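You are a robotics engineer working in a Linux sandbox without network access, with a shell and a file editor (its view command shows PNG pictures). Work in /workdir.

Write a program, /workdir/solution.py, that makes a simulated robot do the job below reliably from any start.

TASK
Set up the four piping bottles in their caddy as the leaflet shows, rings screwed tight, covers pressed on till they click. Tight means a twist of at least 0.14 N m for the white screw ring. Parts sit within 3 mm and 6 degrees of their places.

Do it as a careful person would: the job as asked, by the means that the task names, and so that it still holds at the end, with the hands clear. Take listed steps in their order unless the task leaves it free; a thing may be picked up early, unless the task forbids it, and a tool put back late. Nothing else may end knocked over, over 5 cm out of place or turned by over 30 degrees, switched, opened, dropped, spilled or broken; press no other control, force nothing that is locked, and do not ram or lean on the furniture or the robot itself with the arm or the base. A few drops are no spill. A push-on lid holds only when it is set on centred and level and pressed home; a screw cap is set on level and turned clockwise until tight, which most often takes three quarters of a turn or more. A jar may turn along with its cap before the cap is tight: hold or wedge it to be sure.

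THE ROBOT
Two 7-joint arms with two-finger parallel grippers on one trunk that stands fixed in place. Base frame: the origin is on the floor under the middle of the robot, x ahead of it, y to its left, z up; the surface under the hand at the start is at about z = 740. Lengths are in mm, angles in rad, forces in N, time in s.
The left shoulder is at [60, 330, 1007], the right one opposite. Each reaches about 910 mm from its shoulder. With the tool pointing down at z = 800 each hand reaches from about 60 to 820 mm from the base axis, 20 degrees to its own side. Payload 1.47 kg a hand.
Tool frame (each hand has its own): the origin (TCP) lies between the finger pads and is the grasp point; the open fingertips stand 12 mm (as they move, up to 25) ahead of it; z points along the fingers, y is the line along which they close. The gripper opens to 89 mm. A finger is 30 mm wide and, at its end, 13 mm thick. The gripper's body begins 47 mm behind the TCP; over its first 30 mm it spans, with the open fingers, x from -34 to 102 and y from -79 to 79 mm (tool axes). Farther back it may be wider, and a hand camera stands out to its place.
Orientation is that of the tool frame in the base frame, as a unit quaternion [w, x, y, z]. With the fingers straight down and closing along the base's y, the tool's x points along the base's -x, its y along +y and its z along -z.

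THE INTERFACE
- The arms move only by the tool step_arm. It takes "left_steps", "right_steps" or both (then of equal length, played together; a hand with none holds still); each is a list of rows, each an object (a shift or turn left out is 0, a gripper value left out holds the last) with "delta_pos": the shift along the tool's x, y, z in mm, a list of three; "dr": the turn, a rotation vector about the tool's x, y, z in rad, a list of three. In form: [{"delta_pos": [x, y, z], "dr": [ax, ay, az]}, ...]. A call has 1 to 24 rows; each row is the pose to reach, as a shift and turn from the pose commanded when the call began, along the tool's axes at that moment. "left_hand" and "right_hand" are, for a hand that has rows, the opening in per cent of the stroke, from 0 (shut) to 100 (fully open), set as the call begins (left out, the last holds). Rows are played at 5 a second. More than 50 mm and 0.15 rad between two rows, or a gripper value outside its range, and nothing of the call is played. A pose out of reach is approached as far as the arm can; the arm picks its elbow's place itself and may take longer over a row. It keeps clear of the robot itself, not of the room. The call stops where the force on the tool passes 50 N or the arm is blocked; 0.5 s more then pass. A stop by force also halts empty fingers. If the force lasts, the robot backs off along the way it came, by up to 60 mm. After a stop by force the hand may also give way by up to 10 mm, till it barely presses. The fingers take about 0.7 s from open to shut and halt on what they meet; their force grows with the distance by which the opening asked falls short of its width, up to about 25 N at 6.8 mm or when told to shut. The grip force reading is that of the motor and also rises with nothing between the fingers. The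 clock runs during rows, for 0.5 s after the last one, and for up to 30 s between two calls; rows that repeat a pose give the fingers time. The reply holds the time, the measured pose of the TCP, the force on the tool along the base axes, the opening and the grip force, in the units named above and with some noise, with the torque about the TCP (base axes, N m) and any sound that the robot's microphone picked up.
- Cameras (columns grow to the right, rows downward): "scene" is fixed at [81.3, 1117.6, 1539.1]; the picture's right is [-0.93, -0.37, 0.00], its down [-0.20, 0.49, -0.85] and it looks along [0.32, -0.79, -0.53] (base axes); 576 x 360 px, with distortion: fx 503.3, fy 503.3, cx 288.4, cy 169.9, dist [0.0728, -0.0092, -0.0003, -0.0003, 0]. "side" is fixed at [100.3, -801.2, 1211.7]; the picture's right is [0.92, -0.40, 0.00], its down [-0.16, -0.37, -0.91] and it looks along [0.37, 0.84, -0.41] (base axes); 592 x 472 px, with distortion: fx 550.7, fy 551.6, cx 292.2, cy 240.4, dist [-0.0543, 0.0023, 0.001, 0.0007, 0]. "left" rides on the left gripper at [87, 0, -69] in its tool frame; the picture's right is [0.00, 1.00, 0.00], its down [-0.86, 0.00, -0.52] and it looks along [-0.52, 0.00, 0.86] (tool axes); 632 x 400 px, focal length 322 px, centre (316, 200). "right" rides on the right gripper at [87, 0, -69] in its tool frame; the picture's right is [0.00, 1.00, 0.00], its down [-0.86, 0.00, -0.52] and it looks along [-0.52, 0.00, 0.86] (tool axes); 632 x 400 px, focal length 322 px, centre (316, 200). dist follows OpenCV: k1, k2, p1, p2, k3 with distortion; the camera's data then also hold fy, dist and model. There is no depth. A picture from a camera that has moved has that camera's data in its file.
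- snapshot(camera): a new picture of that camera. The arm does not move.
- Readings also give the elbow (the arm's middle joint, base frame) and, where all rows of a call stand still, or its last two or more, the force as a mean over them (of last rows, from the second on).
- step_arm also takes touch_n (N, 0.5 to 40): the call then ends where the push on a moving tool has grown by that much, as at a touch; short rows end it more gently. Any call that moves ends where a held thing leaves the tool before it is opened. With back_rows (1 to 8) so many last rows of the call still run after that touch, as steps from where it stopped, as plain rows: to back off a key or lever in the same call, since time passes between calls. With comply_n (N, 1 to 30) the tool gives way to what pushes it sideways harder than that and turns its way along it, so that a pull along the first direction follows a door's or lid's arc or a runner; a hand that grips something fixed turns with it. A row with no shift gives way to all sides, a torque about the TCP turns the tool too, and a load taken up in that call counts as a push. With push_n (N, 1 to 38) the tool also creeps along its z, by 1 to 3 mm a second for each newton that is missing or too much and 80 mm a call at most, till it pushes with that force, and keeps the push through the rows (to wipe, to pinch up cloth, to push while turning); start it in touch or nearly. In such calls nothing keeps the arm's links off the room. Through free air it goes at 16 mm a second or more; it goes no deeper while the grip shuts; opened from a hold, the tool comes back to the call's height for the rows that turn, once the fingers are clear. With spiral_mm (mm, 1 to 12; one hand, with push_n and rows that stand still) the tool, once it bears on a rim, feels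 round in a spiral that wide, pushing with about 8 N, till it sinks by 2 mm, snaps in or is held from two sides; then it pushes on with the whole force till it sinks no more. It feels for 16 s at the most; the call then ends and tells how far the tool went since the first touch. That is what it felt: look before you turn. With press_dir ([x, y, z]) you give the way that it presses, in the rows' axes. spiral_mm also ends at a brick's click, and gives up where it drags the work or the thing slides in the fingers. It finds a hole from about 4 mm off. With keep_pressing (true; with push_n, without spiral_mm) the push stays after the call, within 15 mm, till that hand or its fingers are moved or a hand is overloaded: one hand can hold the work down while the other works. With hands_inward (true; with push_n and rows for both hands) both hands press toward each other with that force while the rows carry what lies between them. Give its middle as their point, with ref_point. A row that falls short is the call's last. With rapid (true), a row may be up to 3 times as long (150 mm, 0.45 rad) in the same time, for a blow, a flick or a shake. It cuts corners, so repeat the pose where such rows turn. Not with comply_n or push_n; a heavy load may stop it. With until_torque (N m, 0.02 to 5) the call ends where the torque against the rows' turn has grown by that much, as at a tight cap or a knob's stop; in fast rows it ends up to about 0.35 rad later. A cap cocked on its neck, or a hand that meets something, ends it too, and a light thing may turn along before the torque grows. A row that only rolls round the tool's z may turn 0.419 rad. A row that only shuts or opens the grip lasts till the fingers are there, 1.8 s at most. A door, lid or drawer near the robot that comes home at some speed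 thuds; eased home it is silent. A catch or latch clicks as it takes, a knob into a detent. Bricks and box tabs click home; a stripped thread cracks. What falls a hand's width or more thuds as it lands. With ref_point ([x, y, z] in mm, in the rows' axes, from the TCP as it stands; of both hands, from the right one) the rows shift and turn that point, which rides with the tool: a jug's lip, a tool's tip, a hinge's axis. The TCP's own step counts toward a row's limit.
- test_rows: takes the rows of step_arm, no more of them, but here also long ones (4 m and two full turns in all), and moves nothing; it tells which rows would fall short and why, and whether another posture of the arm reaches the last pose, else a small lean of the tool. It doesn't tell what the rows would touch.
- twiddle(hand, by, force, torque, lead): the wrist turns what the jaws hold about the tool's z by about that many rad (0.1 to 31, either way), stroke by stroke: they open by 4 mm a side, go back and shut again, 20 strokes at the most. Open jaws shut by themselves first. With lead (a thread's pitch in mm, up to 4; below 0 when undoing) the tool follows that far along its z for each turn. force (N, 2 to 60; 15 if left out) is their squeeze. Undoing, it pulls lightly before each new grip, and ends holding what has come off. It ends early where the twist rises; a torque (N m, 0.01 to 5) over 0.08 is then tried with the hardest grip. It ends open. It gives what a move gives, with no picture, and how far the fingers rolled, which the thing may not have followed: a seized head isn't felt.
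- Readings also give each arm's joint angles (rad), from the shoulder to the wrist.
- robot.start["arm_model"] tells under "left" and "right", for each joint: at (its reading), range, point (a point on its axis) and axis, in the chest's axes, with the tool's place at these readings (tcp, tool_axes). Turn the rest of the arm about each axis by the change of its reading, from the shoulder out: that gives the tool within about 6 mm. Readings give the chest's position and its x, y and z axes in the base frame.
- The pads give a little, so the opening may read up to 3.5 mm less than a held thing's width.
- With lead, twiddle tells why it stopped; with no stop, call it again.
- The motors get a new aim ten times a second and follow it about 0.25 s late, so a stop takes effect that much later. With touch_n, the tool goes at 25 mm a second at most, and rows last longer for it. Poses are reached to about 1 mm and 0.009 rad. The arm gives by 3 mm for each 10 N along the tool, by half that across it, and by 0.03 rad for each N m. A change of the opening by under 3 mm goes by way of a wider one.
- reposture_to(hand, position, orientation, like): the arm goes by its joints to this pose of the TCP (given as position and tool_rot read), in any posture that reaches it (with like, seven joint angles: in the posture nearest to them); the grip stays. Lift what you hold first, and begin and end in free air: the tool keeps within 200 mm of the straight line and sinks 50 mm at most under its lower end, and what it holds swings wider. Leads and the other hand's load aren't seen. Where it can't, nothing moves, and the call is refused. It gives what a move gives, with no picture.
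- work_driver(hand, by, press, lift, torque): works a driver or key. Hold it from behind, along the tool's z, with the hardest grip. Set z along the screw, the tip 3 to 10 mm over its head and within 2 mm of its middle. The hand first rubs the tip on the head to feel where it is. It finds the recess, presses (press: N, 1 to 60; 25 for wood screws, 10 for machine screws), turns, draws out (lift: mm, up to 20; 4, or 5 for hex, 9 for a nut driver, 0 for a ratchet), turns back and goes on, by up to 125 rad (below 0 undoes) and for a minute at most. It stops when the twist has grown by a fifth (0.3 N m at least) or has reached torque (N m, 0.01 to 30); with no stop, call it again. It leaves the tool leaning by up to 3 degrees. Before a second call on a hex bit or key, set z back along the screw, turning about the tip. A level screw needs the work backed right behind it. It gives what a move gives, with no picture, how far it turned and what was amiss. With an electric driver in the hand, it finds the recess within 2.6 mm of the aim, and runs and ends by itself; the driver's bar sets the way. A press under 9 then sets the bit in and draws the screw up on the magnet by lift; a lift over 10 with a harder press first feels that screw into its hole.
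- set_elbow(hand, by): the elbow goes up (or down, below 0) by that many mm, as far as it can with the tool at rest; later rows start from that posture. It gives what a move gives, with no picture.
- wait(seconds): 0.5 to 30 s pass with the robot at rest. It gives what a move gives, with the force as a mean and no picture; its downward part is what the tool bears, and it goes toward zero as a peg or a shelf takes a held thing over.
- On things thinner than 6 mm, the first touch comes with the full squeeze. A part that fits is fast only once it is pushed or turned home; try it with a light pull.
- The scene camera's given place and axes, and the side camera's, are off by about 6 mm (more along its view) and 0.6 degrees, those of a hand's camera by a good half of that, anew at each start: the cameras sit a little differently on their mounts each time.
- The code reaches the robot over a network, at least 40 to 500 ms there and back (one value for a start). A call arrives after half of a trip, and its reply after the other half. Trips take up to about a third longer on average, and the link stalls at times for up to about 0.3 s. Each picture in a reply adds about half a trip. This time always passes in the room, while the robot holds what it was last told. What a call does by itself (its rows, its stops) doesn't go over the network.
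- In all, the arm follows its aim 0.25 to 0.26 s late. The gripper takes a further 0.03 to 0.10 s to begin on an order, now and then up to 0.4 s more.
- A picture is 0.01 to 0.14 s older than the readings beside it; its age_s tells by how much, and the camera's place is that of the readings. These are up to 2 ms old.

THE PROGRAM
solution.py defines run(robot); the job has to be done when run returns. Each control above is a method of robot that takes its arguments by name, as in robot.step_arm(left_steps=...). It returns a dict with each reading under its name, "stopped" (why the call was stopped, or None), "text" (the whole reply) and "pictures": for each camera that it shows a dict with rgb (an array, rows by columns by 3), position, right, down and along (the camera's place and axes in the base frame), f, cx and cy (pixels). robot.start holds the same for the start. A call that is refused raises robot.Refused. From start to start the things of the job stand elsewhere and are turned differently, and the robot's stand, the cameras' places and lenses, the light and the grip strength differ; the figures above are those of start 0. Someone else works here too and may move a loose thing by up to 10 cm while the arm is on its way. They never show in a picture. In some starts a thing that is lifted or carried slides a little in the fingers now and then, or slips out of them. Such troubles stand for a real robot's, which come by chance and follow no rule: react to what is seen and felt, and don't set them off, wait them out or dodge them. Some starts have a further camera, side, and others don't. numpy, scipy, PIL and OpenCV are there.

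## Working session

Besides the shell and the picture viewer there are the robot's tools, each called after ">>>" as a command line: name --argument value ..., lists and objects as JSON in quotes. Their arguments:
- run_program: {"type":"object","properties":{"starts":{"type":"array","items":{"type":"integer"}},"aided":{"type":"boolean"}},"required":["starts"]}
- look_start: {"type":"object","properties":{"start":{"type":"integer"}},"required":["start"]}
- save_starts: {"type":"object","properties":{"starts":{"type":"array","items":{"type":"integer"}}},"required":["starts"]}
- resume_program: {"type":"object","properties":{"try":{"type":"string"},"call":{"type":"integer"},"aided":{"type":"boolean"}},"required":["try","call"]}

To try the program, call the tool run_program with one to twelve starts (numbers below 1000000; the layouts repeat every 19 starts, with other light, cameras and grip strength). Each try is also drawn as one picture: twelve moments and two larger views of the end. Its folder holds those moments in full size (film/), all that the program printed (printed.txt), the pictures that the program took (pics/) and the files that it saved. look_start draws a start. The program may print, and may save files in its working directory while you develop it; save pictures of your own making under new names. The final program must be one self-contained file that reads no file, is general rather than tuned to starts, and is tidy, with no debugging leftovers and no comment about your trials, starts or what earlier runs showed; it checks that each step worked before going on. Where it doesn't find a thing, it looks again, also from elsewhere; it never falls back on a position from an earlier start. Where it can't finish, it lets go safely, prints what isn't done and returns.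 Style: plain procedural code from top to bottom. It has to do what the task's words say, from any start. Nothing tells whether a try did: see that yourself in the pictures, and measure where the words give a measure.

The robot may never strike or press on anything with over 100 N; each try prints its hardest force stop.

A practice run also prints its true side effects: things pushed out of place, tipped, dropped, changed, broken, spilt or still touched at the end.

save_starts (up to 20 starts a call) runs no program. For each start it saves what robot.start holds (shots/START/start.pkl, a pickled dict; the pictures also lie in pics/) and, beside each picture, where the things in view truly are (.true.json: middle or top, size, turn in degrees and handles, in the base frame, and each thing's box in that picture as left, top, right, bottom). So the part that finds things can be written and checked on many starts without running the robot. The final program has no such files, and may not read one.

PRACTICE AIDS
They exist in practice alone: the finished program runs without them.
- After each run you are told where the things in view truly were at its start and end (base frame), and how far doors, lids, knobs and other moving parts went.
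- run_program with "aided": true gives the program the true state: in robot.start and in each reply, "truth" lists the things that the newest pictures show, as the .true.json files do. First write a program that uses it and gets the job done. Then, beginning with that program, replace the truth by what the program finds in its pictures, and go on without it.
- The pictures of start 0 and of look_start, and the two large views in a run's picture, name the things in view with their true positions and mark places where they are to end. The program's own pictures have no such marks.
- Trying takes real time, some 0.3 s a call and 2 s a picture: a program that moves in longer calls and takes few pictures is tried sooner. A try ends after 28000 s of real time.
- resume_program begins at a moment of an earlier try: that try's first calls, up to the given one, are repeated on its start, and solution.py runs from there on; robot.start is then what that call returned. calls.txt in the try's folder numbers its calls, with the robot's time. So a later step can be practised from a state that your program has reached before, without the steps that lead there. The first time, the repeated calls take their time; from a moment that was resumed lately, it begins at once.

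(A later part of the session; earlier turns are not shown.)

```bash
cd /workdir; cat src/e_finding.py src/f_planning.py
```

```text
# ---------------------------------------------------------------- finding things

def set_mounts(mounts, views):
    world["mount"] = dict(mounts)
    for view in views:
        aim_view(view)


def find_caddy(views, area, mounts=False):
    """The caddy, or None; with mounts, the cameras' mounts are measured on it too."""
    given, tried = dict(world["mount"]), []
    for guess in itertools.islice(propose("caddy", STANCES["caddy"][0], layers(views, area), area), 6):
        for flip in (0, np.pi):
            set_mounts(given, views)
            near = views_of(guess, views, 10)
            caddy = fit(dict(guess, R=guess["R"] @ turn(UP * flip)), near, [6, 6, 0.1, 0, 0, 0.03],
                        (12, 6, 4, 3, 2), stacked(), mounts)
            tried.append((support(caddy, near, stacked()), caddy, world["mount"]))
    score, caddy, found_mounts = max(tried, key=lambda row: row[0], default=(0, None, given))
    set_mounts(found_mounts if score > 0.4 else given, views)
    return caddy if score > 0.4 else None


def calibrate(robot, views):
    """Measures how the cameras sit on the hands, by looking at the caddy from all round; tells if that worked."""
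    caddy, more = world["caddy"], []
    for hand in ("right", "left"):
        angles = zip((0.4, 1.6, 2.9, 4.2, 5.4), (0.0, 0.4, -0.15, 0.4, -0.15))
        more += look_from(robot, hand, [viewpoint(hand, point_of(caddy, UP * CADDY_SIZE[2]), turned, lean, world["table"] + 200)
                                        for turned, lean in angles])
    world["caddy"] = fit(caddy, more + views_of(caddy, views, 8), [5, 5, 0.3, 0, 0, 0.03],
                         (21, 12, 6, 4, 3, 2, 1.5), mounts=True)
    set_mounts(world["mount"], views)
    return all(support(world["caddy"], [view for view in more if view["hand"] == hand]) > 0.55 for hand in SIDE)


def read_pockets(views):
    """Notes which pocket is for which flavour, by the colour of the strip beside it."""
    caddy = world["caddy"]
    strips = [[(x + along, STRIP_Y, CADDY_SIZE[2]) for along in np.linspace(-20, 20, 9)] for x in POCKET_X]
    misfits = [list(colour_misfits(caddy, views_of(caddy, views, 10), strip).values()) for strip in strips]
    world["pockets"] = {FLAVOURS[k]: POCKET_X[pocket] for pocket, k in zip(*optimize.linear_sum_assignment(np.square(misfits)))}


def stacked():
    """The parts that are set up in the caddy."""
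    return [part for stack in world["stacks"].values() for part in stack]


def near_to(thing, points, margin):
    """Which points lie in the box or cylinder round a thing, widened by margin."""
    local = (points - middle(thing)) @ thing["R"]
    if thing["kind"] in ("caddy", "bottle"):
        size = CADDY_SIZE if thing["kind"] == "caddy" else (44, 44, height("bottle"))
        return np.all(np.abs(local) < np.array(size) / 2 + margin, axis=-1)
    return ((np.hypot(local[..., 0], local[..., 1]) < SHAPES[thing["kind"]]["wall"][0][1] + margin)
            & (np.abs(local[..., 2]) < height(thing["kind"]) / 2 + margin))


def is_sure(thing):
    return thing["score"] >= SURE[thing["kind"]]


def screens(thing):
    """The tall things that may hide a thing."""
    return stacked() + [other for other in world["things"] if other["kind"] == "bottle" and is_sure(other)
                        and not near_to(other, middle(thing), 0)]


def judged(guess, views):
    """A guess fitted to the views from several sides, with its flavour and a score for how sure it is."""
    kind, lying = guess["kind"], is_lying(guess)
    near, others, tried = views_of(guess, views, 5), screens(guess), []
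    shifts = [(0, 0, 0)] + [(4, 0, 0), (-4, 0, 0), (0, 4, 0), (0, -4, 0)] * int(lying)
    for shift, flip in itertools.product(shifts, (0, np.pi) if kind in ("ring", "cover") else (0,)):
        axes = guess["R"] @ turn([0, flip, 0])
        thing = dict(guess, R=axes, p=middle(guess) + shift - axes[:, 2] * height(kind) / 2)
        thing = fit(thing, near, [3, 3, 2.5, 0.04 * lying, 0.04 * lying, 0.15], (4, 2.5, 1.5), others)
        tried.append((support(thing, near, others) - 0.02 * (axes[2, 2] < -0.7), thing))
        if tried[0][0] < 0.22:
            break
    score, thing = max(tried, key=lambda row: row[0])
    misfits = colour_misfits(thing, near)
    flavour = min(misfits, key=misfits.get)
    return dict(thing, flavour=flavour, score=score - 0.5 * max(misfits[flavour] - 0.25, 0))


def clash(thing, other):
    """Whether two finds can't both be true."""
    if thing.get("flavour") and (thing["kind"], thing["flavour"]) == (other["kind"], other.get("flavour")):
        return True
    return near_to(thing, middle(other), 5) or near_to(other, middle(thing), 5)


def note(thing):
    """Enters a find among the loose parts, unless something surer speaks against it."""
    rivals = [other for other in world["things"] if clash(thing, other)]
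    if thing["score"] > max([0.25] + [other["score"] for other in rivals]) and not any(
            clash(thing, other) for other in [world["caddy"]] + stacked()):
        world["things"] = [other for other in world["things"] if not clash(thing, other)] + [thing]


def forget(part):
    world["things"] = [other for other in world["things"] if other is not part]


def known_things():
    return [world["caddy"]] + stacked() + list(filter(is_sure, world["things"]))


def is_plausible(guess):
    """Whether a part could be there: within an arm's reach, and not inside a known thing."""
    return (np.linalg.norm((guess["p"] - SHOULDER[nearest_hand(guess["p"])])[:2]) < 800
            and not any(clash(guess, other) for other in known_things()))


def take_stock(views, area, count, wanted=None):
    """Brings the loose parts and the clutter in an area up to date, from up to count guesses for each stance.

    The search for a kind ends when its set is complete, unless it is the wanted kind.
    """
    for thing in list(world["things"]):
        x, y, _ = middle(thing)
        seen = [view for view in views_of(thing, views, 5) if match(thing, view, screens(thing)) is not None]
        if area[0] < x < area[1] and area[2] < y < area[3] and len(seen) > 1:
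            forget(thing)
            note(judged(thing, views))
    layer = layers(views, area)
    for kind in SURE:
        for stance in STANCES[kind]:
            guesses = filter(is_plausible, propose(kind, stance, layer, area))
            for _ in range(count):
                complete = kind != wanted and sum(thing["kind"] == kind for thing in known_things()) >= len(FLAVOURS)
                guess = None if complete else next(guesses, None)
                if guess is None:
                    break
                note(judged(guess, views))
    update_clutter(relief(views))


def update_clutter(points):
    """Adds points to the clutter, and takes out of it what belongs to known things or is stray."""
    points = np.unique(np.round(np.vstack([world["clutter"], points]) / 2) * 2, axis=0)
    points = points[~np.any([near_to(thing, points, 13) for thing in known_things()], axis=0)]
    world["clutter"] = points[spatial.KDTree(points).query(points, 5)[0][:, -1] < 6]


def look_round(robot, point):
    """Takes stock of the neighbourhood of a point from three sides."""
    hand = nearest_hand(point)
    views = look_from(robot, hand, [viewpoint(hand, point, turned, lean, world["table"] + 200)
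                                    for turned, lean in ((1.7, 0.0), (0.4, 0.2), (0.4, -0.25))])
    if len(views) > 1:
        take_stock(views, (point[0] - 130, point[0] + 130, point[1] - 130, point[1] + 130), 15)
    log('round', point, [show(t) for t in world["things"] if np.linalg.norm(middle(t) - point) < 130])


def find(robot, kind, flavour, failed):
    """A loose part for this flavour's bottle, as just seen from close by; None if it can't be found.

    Sure, upright parts at which no grip has failed come first, then the doubtful ones, then new surveys.
    """
    def misses(part, spots):
        return sum(np.linalg.norm((middle(part) - spot[:3])[:2]) < 35 for spot in spots)

    def rank(part):
        if not is_sure(part):
            return 0, 0, part["score"]
        return 1, -misses(part, failed) - is_lying(part), part["p"][1]

    for shift in (None, 70.0, -70.0):
        if shift:
            take_stock(survey(robot, shift), WORKSPACE, 120, kind)
            log('survey', [show(t) for t in world["things"]])
        spots = []
        for _ in range(10):
            parts = [part for part in parts_for(kind, flavour)
                     if (is_sure(part) or not misses(part, spots)) and (shift or misses(part, failed) < 3)]
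            if not parts:
                break
            spots.append(middle(max(parts, key=rank)))
            look_round(robot, spots[-1])
            for part in sorted(parts_for(kind, flavour), key=lambda part: -part["score"]):
                if misses(part, spots[-1:]) and part["score"] > 0.85 * SURE[kind]:
                    part["score"] = max(part["score"], SURE[kind])
                    update_clutter(np.zeros((0, 3)))
                    return part
    return None


def parts_for(kind, flavour):
    return [part for part in world["things"] if part["kind"] == kind and part["flavour"] in (None, flavour)]


def find_caddy_again(robot, hand):
    """Looks for the caddy round its last known place with a free hand, and moves its stacks along with it."""
    old = world["caddy"]
    x, y, z = point_of(old, UP * CADDY_SIZE[2])
    views = look_from(robot, hand, [viewpoint(hand, (x + dx, y + dy, z), 0.4, 0.15, world["table"] + CRUISE)
                                    for dx, dy in ((-70, -90), (70, -90), (70, 90), (-70, 90))])
    stacks, world["stacks"] = world["stacks"], {}
    new = find_caddy(views, (x - 180, x + 180, y - 180, y + 180))
    world["stacks"] = stacks
    if new is not None:
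        move_caddy(new)
    return new is not None


def move_caddy(new):
    old, world["caddy"] = world["caddy"], new
    for part in stacked():
        part["p"], part["R"] = point_of(new, (part["p"] - old["p"]) @ old["R"]), new["R"] @ old["R"].T @ part["R"]


# ---------------------------------------------------------------- planning

def box_points(box, spacing):
    """Points on the faces of a box (x0, x1, y0, y1, z0, z1)."""
    lines = [np.linspace(low, high, 2 + int((high - low) / spacing)) for low, high in zip(box[::2], box[1::2])]
    points = np.array(list(itertools.product(*lines)))
    return points[np.any((points == box[::2]) | (points == box[1::2]), axis=1)]


@functools.lru_cache(None)
def hand_points(gap):
    """Points on the hand and wrist, in the tool frame."""
    span = 64 + gap / 6
    body = [(-18, 18, -span, span, -110, -47), (-36, 36, -44, 44, -130, -47), (36, 104, -30, 30, -110, -47),
            (-48, 48, -48, 48, -290, -130)]
    return np.vstack([box_points(box, 8) for box in finger_boxes(gap)] + [box_points(box, 18) for box in body])


def skin(thing):
    """Points on a thing's outside."""
    if thing["kind"] == "caddy":
        length, width, top = CADDY_SIZE
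        return point_of(thing, box_points((-length / 2, length / 2, -width / 2, width / 2, 0, top), 6))
    wall = np.array(SHAPES[thing["kind"]]["wall"]).T
    return point_of(thing, np.vstack([girdle(z, np.interp(z, wall[0], wall[1]), np.interp(z, wall[0], wall[2]), 5)[0]
                                      for z in np.linspace(0, wall[0, -1], 2 + int(wall[0, -1] / 5))]))


def obstacles(ignored=(), ignored_height=0.0):
    """A search tree of points on all that stands on the table, the clutter filled down to it."""
    clutter = world["clutter"][world["clutter"][:, 2] > world["table"] + ignored_height]
    clutter = np.vstack([clutter - UP * drop for drop in np.arange(4.0, 200.0, 6.0)])
    things = [thing for thing in known_things() if not any(thing is other for other in ignored)]
    return spatial.KDTree(np.vstack([clutter[clutter[:, 2] > world["table"] + 2]] + [skin(thing) for thing in things]))


def clearance(tree, pose, gap):
    """How near the hand comes to an obstacle at this pose; counted up to 30 mm."""
    points = pose[:3] + hand_points(round(gap)) @ tool_axes(pose).T
    return min(30.0, tree.query(points, distance_upper_bound=30)[0].min())


def lowest(pose, gap):
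    return pose[2] + (hand_points(round(gap)) @ tool_axes(pose)[2]).min()


def carry_height(kind):
    return world["table"] + (CRUISE if kind == "bottle" else CRUISE - 25)


def pose_cost(hand, pose, kind, tree, gap, slack=0.0):
    """How awkward a pose is to come down to; infinite if the hand can't come within slack of it."""
    over = at_height(pose, carry_height(kind))
    if not (in_reach(hand, pose) and in_reach(hand, over)):
        return np.inf
    (joints, elbow, wrist), room = posture(hand, pose), clearance(tree, pose, gap)
    if abs(posture(hand, over)[0][6] - joints[6]) > 1 or tree.query(np.linspace(wrist, elbow, 6))[0].min() < 75:
        return np.inf
    if room < 2.5 and (not slack or clearance(tree, raised(pose, slack), gap) < 2.5):
        return np.inf
    return 300 / max(room, 2.5) + 3 * abs(joints[6] + 2.1) + 150 * max(joints[3] - 2.9, 0)


def in_tool(part, place, axes):
    """A part's pose in the frame of a tool."""
    return dict(part, R=axes.T @ part["R"], p=(part["p"] - place) @ axes, held=True)


def in_base(grip, place, axes):
    return dict(grip, R=axes @ grip["R"], p=place + axes @ grip["p"])


def upright_lean(grip):
    """The lean of the hand at which the held part is upright; infinite if it is held by its ends."""
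    x, y, z = grip["R"][:, 2]
    return np.arctan2(x, -z) if abs(y) < 0.5 else np.inf


def seat_point(kind, flavour):
    """Where a part's foot comes to rest on this flavour's stack."""
    if kind == "bottle":
        return point_of(world["caddy"], (world["pockets"][flavour], 0, POCKET_FLOOR))
    return world["stacks"][flavour][0]["p"] + UP * SEAT[kind]


def seat_pose(grip, flavour, yaw):
    """The hand's pose, at about this yaw, that has the held part on its seat."""
    pose = np.array([0, 0, 0, yaw, upright_lean(grip)])
    if grip["kind"] == "bottle":
        pose[3] += wrap(heading(world["caddy"]) - heading(in_base(grip, pose[:3], tool_axes(pose))), np.pi / 2)
    pose[:3] = seat_point(grip["kind"], flavour) - tool_axes(pose) @ grip["p"]
    return pose


def plan_seat(hand, grip, flavour, tree):
    """The cost of the best pose for putting the held part on its seat, and that pose."""
    kind = grip["kind"]
    if abs(upright_lean(grip)) > 0.5:
        return np.inf, None
    yaws = heading(world["caddy"]) + np.arange(0, 2 * np.pi, np.pi / (2 if kind == "bottle" else 6))
    poses = [seat_pose(grip, flavour, yaw) for yaw in yaws]
    return min(((pose_cost(hand, pose, kind, tree, WIDTH[kind] + 10), pose) for pose in poses), key=lambda row: row[0])


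def grips_for(part):
    """The ways to close the fingers on a part: the pose, the width held, and how much higher would still do."""
    kind, axis, floor = part["kind"], part["R"][:, 2], skin(part)[:, 2].min()
    along, yaw = GRIP_HEIGHT[kind], np.arctan2(axis[1], axis[0])
    if is_lying(part):
        steepest, spare = 0.12 if kind == "nozzle" else 0.45, middle(part)[2] - floor - 4
        leans = (0, -0.24, 0.24, -steepest, steepest)
        ways = [(point_of(part, UP * (along + 2.5)), yaw + k * np.pi, WIDTH[kind], min(spare, 8)) for k in (0, 1)]
        for k, aside in itertools.product((-1, 1), (-7, 0, 7) if kind in ("ring", "cover") else ()):
            point = middle(part) + aside * unit(np.cross(UP, axis))
            ways.append((point, yaw + k * np.pi / 2, height(kind), spare + 4))
    else:
        leans = (0, -0.15, 0.15, -0.3, 0.3, -0.45, 0.45)
        point = point_of(part, UP * (along if axis[2] > 0 else height(kind) - along))
        ways = [(point, heading(part) + yaw, WIDTH[kind], 3)
                for yaw in np.arange(0, 2 * np.pi, np.pi / (2 if kind == "bottle" else 12))]
    for (point, yaw, width, slack), lean in itertools.product(ways, leans):
        pose = np.array([*point, yaw, lean])
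        pose[:3] -= PAD * tool_axes(pose)[:, 2]
        yield raised(pose, max(0, floor + 2 - lowest(pose, width))), width, slack


def righting_lean(grip, lean, excess=0.0):
    """The lean that takes a part picked up at this lean a step toward upright; None if there is none."""
    wanted = upright_lean(grip)
    if wanted < np.inf and abs(wrap(wanted - lean)) > 2.4:
        wanted = lean + np.pi / 2
    possible = np.clip(wanted, *LEAN_RANGE)
    return possible if abs(wanted - possible) <= RIGHTING[grip["kind"]] + excess else None


def plan_pick(part, flavour, failed, cramped=False):
    """The best way to take a part, or None; poses like the failed ones are avoided.

    For a cramped part, low clutter counts as something that the fingers can ease aside.
    """
    kind, plans, seat_costs = part["kind"], [], {}
    tree, seat_tree = obstacles([part], 45 * cramped), obstacles([part] + world["stacks"][flavour])
    for hand, (pose, width, slack) in itertools.product(SIDE, grips_for(part)):
        cost, gap = min((pose_cost(hand, pose, kind, tree, width + 2 * play, slack) + 100 / play, width + 2 * play)
                        for play in ((4,) if cramped else (4, 7, 12)))
        if cost == np.inf or (cramped and (pose[4] or width != WIDTH[kind])):
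            continue
        grip = in_tool(part, pose[:3], tool_axes(pose))
        if part["R"][2, 2] < 0.7:
            cost += 70 * (righting_lean(grip, pose[4]) is None) + 30 * (width != WIDTH[kind])
        else:
            if (hand, pose[4]) not in seat_costs:
                seat_costs[hand, pose[4]] = min(plan_seat(hand, grip, flavour, seat_tree)[0], 120)
            cost += seat_costs[hand, pose[4]]
        cost += 80 * abs(pose[4]) + sum(100 * (abs(wrap(pose[3] - other[3], np.pi)) < 0.5) + 15 * (pose[4] == other[4])
                                        for other in failed if np.linalg.norm(pose[:2] - other[:2]) < 25)
        plans.append({"cost": cost, "hand": hand, "pose": pose, "width": width, "gap": gap, "slack": slack, "cramped": cramped})
    if plans or cramped:
        return min(plans, key=lambda plan: plan["cost"], default=None)
    return plan_pick(part, flavour, failed, True)


def room_at(spots, tree):
    """How much free table there is round each spot."""
    return np.minimum(tree.query(spots)[0], spatial.KDTree(world["clutter"]).query(spots)[0])


def plan_put_down(hand, grip, lean, flavour):
    """Poses for setting the held part down where there is room and its seat is within reach, the best first."""
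    kind, tree, plans = grip["kind"], obstacles(), []
    shoulder = SHOULDER[nearest_hand(seat_point("bottle", flavour))]
    spots = np.array(list(itertools.product(np.arange(250, 700, 25), np.arange(-450, 451, 25), [world["table"] + 4])))
    spots = spots[world["ground"].find_simplex(spots[:, :2]) >= 0]
    room = room_at(spots, tree)
    costs = 4000 / np.clip(room, 1, 100) + np.maximum(np.linalg.norm((spots - shoulder)[:, :2], axis=1) - 600, 0)
    for turned in (0.4, 0.9, 1.4, 1.9, -1.9, -1.4, -0.9, -0.4):
        for cost, spot in zip(costs[room > 35], spots[room > 35]):
            pose = np.array([*spot, np.arctan2(*(spot - SHOULDER[hand])[1::-1]) + SIDE[hand] * turned, lean])
            part = in_base(grip, pose[:3], tool_axes(pose))
            pose[:2] += (spot - middle(part))[:2]
            pose[2] += spot[2] - min(skin(part)[:, 2].min(), lowest(pose, grip["width"]))
            sideways = 12 * abs(lean * turned)
            plans.append((cost + sideways + pose_cost(hand, raised(pose, 4), kind, tree, grip["width"] + 20), pose))
    return [pose for cost, pose in sorted(plans, key=lambda plan: plan[0]) if cost < np.inf]


def plan_drag(part):
    """How to draw a part into the open: the hand, its pose with the shut fingers on the part, and the shift; or None."""
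    def tightness(shift):
        room = room_at(middle(part) + np.outer((0.25, 0.5, 0.75, 1), shift), tree)
        return 1500 / min(room[-1], 60) + 1000 / room.min() + 60 * (world["ground"].find_simplex((top + shift)[:2]) < 0)

    tree, top = obstacles([part]), np.append(middle(part)[:2], skin(part)[:, 2].max())
    for shift in sorted((turn(UP * angle) @ (DRAG, 0, 0) for angle in np.arange(0, 2 * np.pi, np.pi / 12)), key=tightness):
        plans = []
        for hand, yaw in itertools.product(SIDE, np.arange(0, 2 * np.pi, np.pi / 6)):
            pose = np.array([*top + 5 * unit(shift) + UP * tip_length(0), yaw, 0])
            cost = max(pose_cost(hand, end, part["kind"], tree, 0) for end in (pose, pose + np.append(shift, [0, 0])))
            plans.append((cost + 10 * (hand != nearest_hand(top)), hand, pose))
        cost, hand, pose = min(plans, key=lambda plan: plan[0])
        if cost < np.inf:
            return hand, pose, shift
    return None
```

```bash
cd /workdir; cat src/g_handling.py src/h_run.py
```

```text
# ---------------------------------------------------------------- handling

def holds(hand, grip):
    return abs(reading(hand, "finger_gap") - grip["width"]) < 4.5


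def held(hand, grip):
    """The held part, in the base frame."""
    pose, axes = measured(hand)
    return in_base(grip, pose[:3], axes)


def lower(robot, hand, goal, touch=4.0, stride=5.0, gap=None):
    """Feels the way to a pose; returns how far above it the hand has come to rest."""
    stopped = move(robot, hand, goal, gap, stride, touch_n=touch)
    log('lower', hand, 'left %.1f' % (measured(hand)[0][2] - goal[2]), stopped and stopped[:50], reading(hand, "ft_force"))
    return measured(hand)[0][2] - goal[2]


def rise(robot, hand, by, stride=40.0):
    move(robot, hand, raised(measured(hand)[0], by), stride=stride)


def let_go(robot, hand, gap):
    """Opens the fingers and draws them straight up, clear of the part."""
    set_gap(robot, hand, gap)
    rise(robot, hand, 70, 10)


def measure_grip(hand, grip, view):
    """Corrects the held part's pose in the tool frame, in case it has slid or swung, from a view."""
    axes, tried = np.kron(np.eye(2), view["tool"]), []
    spread = axes @ np.diag(np.square([4, 0.5, 4, 0.02, 0.12, 0.02])) @ axes.T
    for slide, swing in ((0, 0), (5, 0), (10, 0), (16, 0), (0, -0.2), (0, 0.2)):
        swung = turn([0, swing, 0])
        part = held(hand, dict(grip, R=swung @ grip["R"], p=UP * PAD + swung @ (grip["p"] - UP * PAD)))
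        part = fit(dict(part, p=part["p"] - UP * slide), [view], spread, (8, 4, 3, 2, 1.5))
        tried.append((match(part, view) - 0.02 * bool(slide or swing), part))
    score, part = max(tried, key=lambda row: row[0])
    log('grip', '%.2f' % score, in_tool(part, view["tcp"], view["tool"])["p"], 'was', grip["p"], 'axis', 100 * part["R"][:, 2] @ view["tool"], 'was', 100 * grip["R"][:, 2])
    keep('grip', view, [part])
    if score > 0.25:
        grip.update(in_tool(part, view["tcp"], view["tool"]))


def make_room(robot, hand, pose, gap):
    """Sets the shut fingers down just over a cramped part and spreads them, to ease its neighbours aside."""
    set_gap(robot, hand, 0)
    lower(robot, hand, pose, 2.5, 2.0)
    rise(robot, hand, 1.5)
    for opening in (gap / 2, gap, gap + 8, gap + 16, gap):
        set_gap(robot, hand, opening)
        log('spread', reading(hand, "finger_gap"), reading(hand, "ft_force"), measured(hand)[0][:3])


def straddle(robot, hand, pose, plan, to_ground):
    """Feels the open fingers down both sides of a part; returns the pose to shut them at, or None."""
    for gap in plan["gap"] + np.array([0, 6, 12]):
        short = lower(robot, hand, pose, 3.0, 3.0, gap)
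        if to_ground and not world["reading"]["stopped"]:
            short = lower(robot, hand, raised(pose, -6), 2.5, 1.0) - 6
        if short < 0.5 or not world["reading"]["stopped"] or gap > plan["gap"] + 10:
            break
        rise(robot, hand, 3)
    if short > plan["slack"] + 2:
        return None
    if world["reading"]["stopped"]:
        pose = raised(pose, short + 0.5 + tip_length(plan["width"]) - tip_length(gap))
    move(robot, hand, pose)
    settle(robot, hand, pose)
    return pose


def pick(robot, part, plan):
    """Takes a part and lifts it; returns its pose in the tool frame, or None with the hand empty."""
    kind, hand, pose, gap = part["kind"], plan["hand"], plan["pose"], plan["gap"]
    hover = raised(pose, skin(part)[:, 2].max() + 25 - lowest(pose, gap))
    if not travel(robot, hand, at_height(pose, carry_height(kind)), gap) or lower(robot, hand, hover) > 5:
        return None
    view = look(robot, hand)
    seen = fit(part, [view], [3, 3, 0.5, 0, 0, 0.05], (8, 4, 2, 1.5), screens(part))
    shift, score = middle(seen) - middle(part), match(seen, view, screens(part))
    log('hover', show(part), 'shift', shift, 'match', score)
    keep('hover', view, [seen])
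    if np.linalg.norm(shift) > 8 or (score is not None and score < 0.8 * SURE[kind]):
        return None
    pose = pose + [*shift[:2], 0, wrap(heading(seen) - heading(part)) * (is_lying(part) or kind == "bottle"), 0]
    settle(robot, hand, at_height(pose, hover[2]))
    if plan["cramped"]:
        make_room(robot, hand, pose, gap)
    pose = straddle(robot, hand, pose, plan, is_lying(part))
    if pose is None:
        return None
    set_gap(robot, hand, 0)
    place, axes = measured(hand)
    grip = dict(in_tool(seen, place[:3], axes), width=plan["width"])
    grip["p"][1] -= middle(grip)[1]
    log('closed', reading(hand, "finger_gap"), reading(hand, "gripper_force"), place[:3] - pose[:3], reading(hand, "ft_force"))
    if not holds(hand, grip):
        let_go(robot, hand, gap)
        return None
    rise(robot, hand, 25, 5)
    if holds(hand, grip):
        move(robot, hand, at_height(pose, carry_height(kind)), stride=20)
    return grip if holds(hand, grip) else None


def touch_down(robot, hand, grip, pose):
    """Carries the held part to a pose on the table; tells whether it bears on the table there."""
    over = at_height(pose, carry_height(grip["kind"]))
    log('put down', pose * [1, 1, 1, 57.3, 57.3], posture(hand, pose)[0])
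    if not travel(robot, hand, over) or not holds(hand, grip):
        return False
    move(robot, hand, raised(pose, 70), stride=20)
    if lower(robot, hand, raised(pose, 8)) < 6 and lower(robot, hand, raised(pose, -12), 2.5, 1.5) < 21:
        log('down', reading(hand, "joint angles"))
        return True
    move(robot, hand, over)
    return False


def release(robot, hand):
    """If the hand holds something, feels straight down till that rests, and lets go."""
    gap, pose = reading(hand, "finger_gap"), measured(hand)[0]
    if reading(hand, "gripper_force") > 10 and gap > 5:
        lower(robot, hand, at_height(pose, world["table"]))
        let_go(robot, hand, gap + 15)


def put_down(robot, hand, grip, flavour):
    """Sets the held part down on a free spot, upright if it can be turned so."""
    kind, lean = grip["kind"], measured(hand)[0][4]
    measure_grip(hand, grip, look(robot, hand))
    leans = [lean for lean in (righting_lean(grip, lean, 0.25), lean) if lean is not None]
    poses = (pose for lean in leans for pose in plan_put_down(hand, grip, lean, flavour)[:15:3])
    landed = any(holds(hand, grip) and touch_down(robot, hand, grip, pose) for pose in poses)
    centre = middle(held(hand, grip))
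    if landed:
        set_gap(robot, hand, grip["width"] + 20)
        pose, axes = measured(hand)
        move(robot, hand, pose - np.append(15 * axes[:, 2], [0, 0]), stride=5)
        rise(robot, hand, 70, 10)
    release(robot, hand)
    note(dict(posed(kind, (*centre[:2], world["table"] + height(kind) / 2)), flavour=grip["flavour"], score=SURE[kind]))


def locate_seat(flavour, view, carried=()):
    """Corrects the place of the caddy, or of this flavour's bottle once it is in; tells whether it is still there."""
    stack = world["stacks"][flavour]
    old = stack[0] if stack else world["caddy"]
    others = [part for part in stacked() if part is not old] + list(carried)
    new = fit(old, [view], [2, 2, 0.3, 0, 0, 0.02], (8, 4, 2, 1.5), others)
    score = match(new, view, others)
    log('seat', new["kind"], new["p"] - old["p"], score)
    keep('seat', view, [new], others)
    if score is None or score < 0.3:
        return score is None
    if not stack:
        move_caddy(new)
    for part in stack[::-1]:
        part["p"] = part["p"] + new["p"] - old["p"]
    return True


def check_nozzle(flavour, view, ring):
    """Strikes the nozzle off this flavour's stack if the view shows that it has come off."""
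    nozzle = world["stacks"][flavour][-1]
    others = [part for part in stacked() if part is not nozzle] + [ring]
    score = match(fit(nozzle, [view], [0.5, 0.5, 1.5, 0, 0, 0], (4, 2, 1.5), others), view, others)
    log('nozzle there', score)
    if score is not None and score < 0.27:
        world["stacks"][flavour].pop()


def is_due(kind, flavour):
    return len(world["stacks"][flavour]) == STEPS.index(kind)


def line_up(robot, hand, grip, flavour, pose):
    """Lowers the held part to just over its seat, by sight; returns the pose that seats it, or None."""
    kind, view = grip["kind"], look(robot, hand)
    if not locate_seat(flavour, view, [held(hand, grip)]):
        return None
    if kind == "ring":
        check_nozzle(flavour, view, held(hand, grip))
    for _ in range(3):
        lower(robot, hand, raised(seat_pose(grip, flavour, pose[3]), ENTRY[kind] + 35))
        view = look(robot, hand)
        if not holds(hand, grip):
            return None
        before = seat_pose(grip, flavour, pose[3])
        measure_grip(hand, grip, view)
        if not locate_seat(flavour, view, [held(hand, grip)]):
            return None
        pose = seat_pose(grip, flavour, pose[3])
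        if np.linalg.norm(pose[:3] - before[:3]) < 4 and abs(pose[4] - before[4]) < 0.06:
            break
    settle(robot, hand, raised(pose, ENTRY[kind] + 8))
    return pose


def press(robot, hand, goal, force):
    """Pushes slowly down toward a pose with up to this force."""
    move(robot, hand, goal, stride=1.2, touch_n=force)
    log('press', 'left %.1f' % (measured(hand)[0][2] - goal[2]), reading(hand, "ft_force"), world["snaps"])


def insert(robot, hand, grip, flavour):
    """Puts the held part on its seat and lets go; tells whether it did."""
    kind = grip["kind"]
    for _ in range(4):
        cost, pose = plan_seat(hand, grip, flavour, obstacles(world["stacks"][flavour]))
        if cost == np.inf or not holds(hand, grip):
            return False
        if not travel(robot, hand, at_height(pose, carry_height(kind))) or not holds(hand, grip):
            return False
        pose, snaps = line_up(robot, hand, grip, flavour, pose), world["snaps"]
        if not (is_due(kind, flavour) and holds(hand, grip)):
            return False
        if pose is None:
            find_caddy_again(robot, other_hand(hand))
            continue
        short = lower(robot, hand, raised(pose, -5), 6.0 if kind == "bottle" else 3.5, 3.0) - 5
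        if holds(hand, grip) and short < (11 if kind == "cover" else 4):
            if kind == "cover":
                press(robot, hand, raised(pose, -15), 24)
            grip["fast"] = kind != "ring" and (kind != "cover" or world["snaps"] > snaps)
            let_go(robot, hand, WIDTH[kind] + 10)
            return True
        rise(robot, hand, 45, 10)
    return False


def seated(robot, hand, kind, flavour):
    """The part on its seat as the hand's camera sees it, from two sides if need be; None if it isn't there."""
    others = [part for name, stack in world["stacks"].items() if name != flavour for part in stack]
    guess = {"kind": kind, "flavour": flavour if kind in ("bottle", "cover") else None,
             "p": seat_point(kind, flavour), "R": world["caddy"]["R"], "sunk": 40 * (kind == "bottle")}
    spread = [1.5, 1.5, 0.3, 0, 0, 0.03] if kind == "bottle" else [0.3, 0.3, 4, 0, 0, 0]
    for turned in (0, 1.2):
        if turned:
            travel(robot, hand, at_height(measured(hand)[0], carry_height(kind)) + [0, 0, 0, turned, 0])
        view = look(robot, hand)
        part = fit(guess, [view], spread, (8, 4, 2, 1.5), others)
        log('seated', kind, part["p"] - guess["p"], match(part, view, others))
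        keep('seated', view, [part], others)
        if (match(part, view, others) or 0) > 0.27:
            return part
    return None


def drag(robot, part):
    """Lays the shut fingers lightly on a hemmed-in part and draws it into the open."""
    plan = plan_drag(part)
    log('drag', plan)
    if plan is None:
        return
    hand, pose, shift = plan
    if travel(robot, hand, at_height(pose, carry_height(part["kind"])), 0) and lower(robot, hand, raised(pose, 15)) < 5:
        lower(robot, hand, raised(pose, -8), 2.0, 1.5)
        move(robot, hand, measured(hand)[0] + np.append(shift, [0, 0]), stride=3, push_n=2.5)
        rise(robot, hand, 40, 10)
        part["p"] = part["p"] + shift


def take(robot, part, flavour, failed):
    """Picks a part up the best way; returns the hand and the grip, or None twice with the try noted as failed."""
    plan = plan_pick(part, flavour, failed)
    log('plan', plan and (plan["hand"], plan["pose"] * [1, 1, 1, 57.3, 57.3], plan["gap"], plan["width"], plan["cramped"], 'room %.1f' % clearance(obstacles([part]), plan["pose"], plan["gap"])))
    grip = plan and pick(robot, part, plan)
    if grip is not None:
        forget(part)
        return plan["hand"], grip
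    failed.append(plan["pose"] if plan else np.array([*middle(part), 0, 0]))
    if plan is None and (is_lying(part) or part["kind"] != "bottle"):
        drag(robot, part)
    return None, None


def set_up(robot, kind, flavour):
    """Finds a part and puts it on this flavour's stack, by way of the table if need be."""
    failed = []
    for _ in range(9):
        mark(kind, flavour)
        part = find(robot, kind, flavour, failed) if is_due(kind, flavour) else None
        if part is None:
            return
        hand, grip = take(robot, part, flavour, failed)
        if hand is None:
            continue
        if insert(robot, hand, grip, flavour):
            new = seated(robot, hand, kind, flavour)
            if new is not None:
                world["stacks"][flavour].append(dict(new, fast=grip["fast"]))
                return
        elif holds(hand, grip):
            put_down(robot, hand, grip, flavour)
        else:
            look_round(robot, at_height(measured(hand)[0], world["table"])[:3])


def come_over(robot, part, flavour, pad_height, gap):
    """Brings an upright hand over a part on a stack; returns it and its pose with the pads at this height on the part."""
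    for _ in range(3):
        tree = obstacles(world["stacks"][flavour])
        poses = [np.array([*part["p"] + UP * (pad_height + PAD), yaw, 0]) for yaw in np.arange(0, 2 * np.pi, 0.2)]
        hand = nearest_hand(part["p"])
        pose = min(poses, key=lambda pose: pose_cost(hand, pose, part["kind"], tree, gap) + 20 * abs(posture(hand, pose)[0][6]))
        if not travel(robot, hand, at_height(pose, carry_height(part["kind"])), gap):
            break
        if locate_seat(flavour, look(robot, hand)):
            pose[:2] = part["p"][:2]
            settle(robot, hand, raised(pose, 45))
            return hand, pose
        find_caddy_again(robot, hand)
    return None, None


def seat_height(robot, hand, part, flavour, heights):
    """Measures how high a part sits over the foot of its bottle, starting from each of these heights."""
    view, foot = look(robot, hand), world["stacks"][flavour][0]["p"]
    tried = [fit(dict(part, p=foot + UP * z), [view], [0.3, 0.3, 3, 0, 0, 0], (6, 4, 2, 1.5)) for z in heights]
    part["p"] = max(tried, key=lambda part: match(part, view) or 0)["p"]
    log('height', part["kind"], part["p"] - foot, match(part, view))
    keep('height', view, [part])
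    return part["p"][2] - foot[2]


def tighten(robot, ring, flavour):
    """Screws a ring down; tells whether it has taken the torque at the bottom of its thread."""
    mark('tighten', flavour)
    hand, pose = come_over(robot, ring, flavour, GRIP_HEIGHT["ring"], WIDTH["ring"] + 14)
    if hand is None:
        return False
    tight = False
    if lower(robot, hand, pose, stride=4) < 4:
        settle(robot, hand, pose)
        for _ in range(4):
            world["reading"] = robot.twiddle(hand=hand, by=31, force=15, torque=RING_TORQUE, lead=RING_PITCH)
            tight = "rose to the torque" in world["reading"]["text"]
            log('twiddle', [l for l in world["reading"]["text"].split("\n") if not l.startswith(("left", "right", "chest"))], measured(hand)[0][:3] - pose[:3])
            if world["reading"]["stopped"]:
                break
    let_go(robot, hand, WIDTH["ring"] + 14)
    return seat_height(robot, hand, ring, flavour, np.linspace(TIGHT_RING_SEAT, SEAT["ring"], 3)) < TIGHT_RING_SEAT + 3 and tight


def press_home(robot, cover, flavour):
    """Presses on a cover with the shut fingers; tells whether it is home."""
    mark('press', flavour)
    hand, pose = come_over(robot, cover, flavour, height("cover") + tip_length(0) - PAD, 0)
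    if hand is None:
        return False
    snaps = world["snaps"]
    lower(robot, hand, raised(pose, -10), stride=3)
    press(robot, hand, raised(measured(hand)[0], -22), 25)
    rise(robot, hand, 50, 10)
    set_gap(robot, hand, FULL_GAP / 2)
    seat = seat_height(robot, hand, cover, flavour, (SEAT["cover"], SEAT["cover"] + 7))
    return world["snaps"] > snaps or seat < SEAT["cover"] + 2.5


# ---------------------------------------------------------------- the job

def get_bearings(robot):
    """Finds the caddy, measures the cameras and takes stock of the table; tells whether that worked."""
    for shift in (0.0, 70.0, -70.0):
        views = survey(robot, shift)
        world["caddy"] = find_caddy(views, WORKSPACE, True)
        if world["caddy"] is not None and calibrate(robot, views):
            measure_grey(views)
            read_pockets(views)
            take_stock(views, WORKSPACE, 120)
            world["ground"] = spatial.Delaunay(np.vstack([skin(thing)[::20, :2] for thing in known_things()]))
            log('stock', world["caddy"]["p"], np.degrees(heading(world["caddy"])), [show(t) for t in world["things"]])
            return True
    return False


def is_done(flavour, level):
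    stack = world["stacks"][flavour]
    return len(stack) > level and stack[level]["fast"]


def undone():
    """The level and flavour of each part that is not yet in place and fast."""
    return [(level, flavour) for level in range(len(STEPS)) for flavour in FLAVOURS if not is_done(flavour, level)]


def do_job(robot):
    """Works through the leaflet, and stops at a step that it can't complete."""
    tries = collections.Counter()
    while undone():
        level, flavour = min(undone(), key=lambda job: (job[0], tries[job], -seat_point("bottle", job[1])[1]))
        if tries[level, flavour] == 3:
            return
        tries[level, flavour] += 1
        kind, stack = STEPS[level], world["stacks"][flavour]
        if len(stack) == level:
            set_up(robot, kind, flavour)
        if len(stack) > level and not is_done(flavour, level):
            stack[level]["fast"] = (tighten if kind == "ring" else press_home)(robot, stack[level], flavour)


def run(robot):
    world["reading"] = robot.start
    try:
        if get_bearings(robot):
            do_job(robot)
    except robot.Refused as refusal:
        print(f"The robot refused a call: {refusal}")
    for hand in SIDE:
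        release(robot, hand)
        park(robot, hand)
    missing = ", ".join(f"{flavour} {STEPS[level]}" for level, flavour in undone())
    print(f"Not in place or not fast: {missing}." if missing else "All four bottles are set up.")
```

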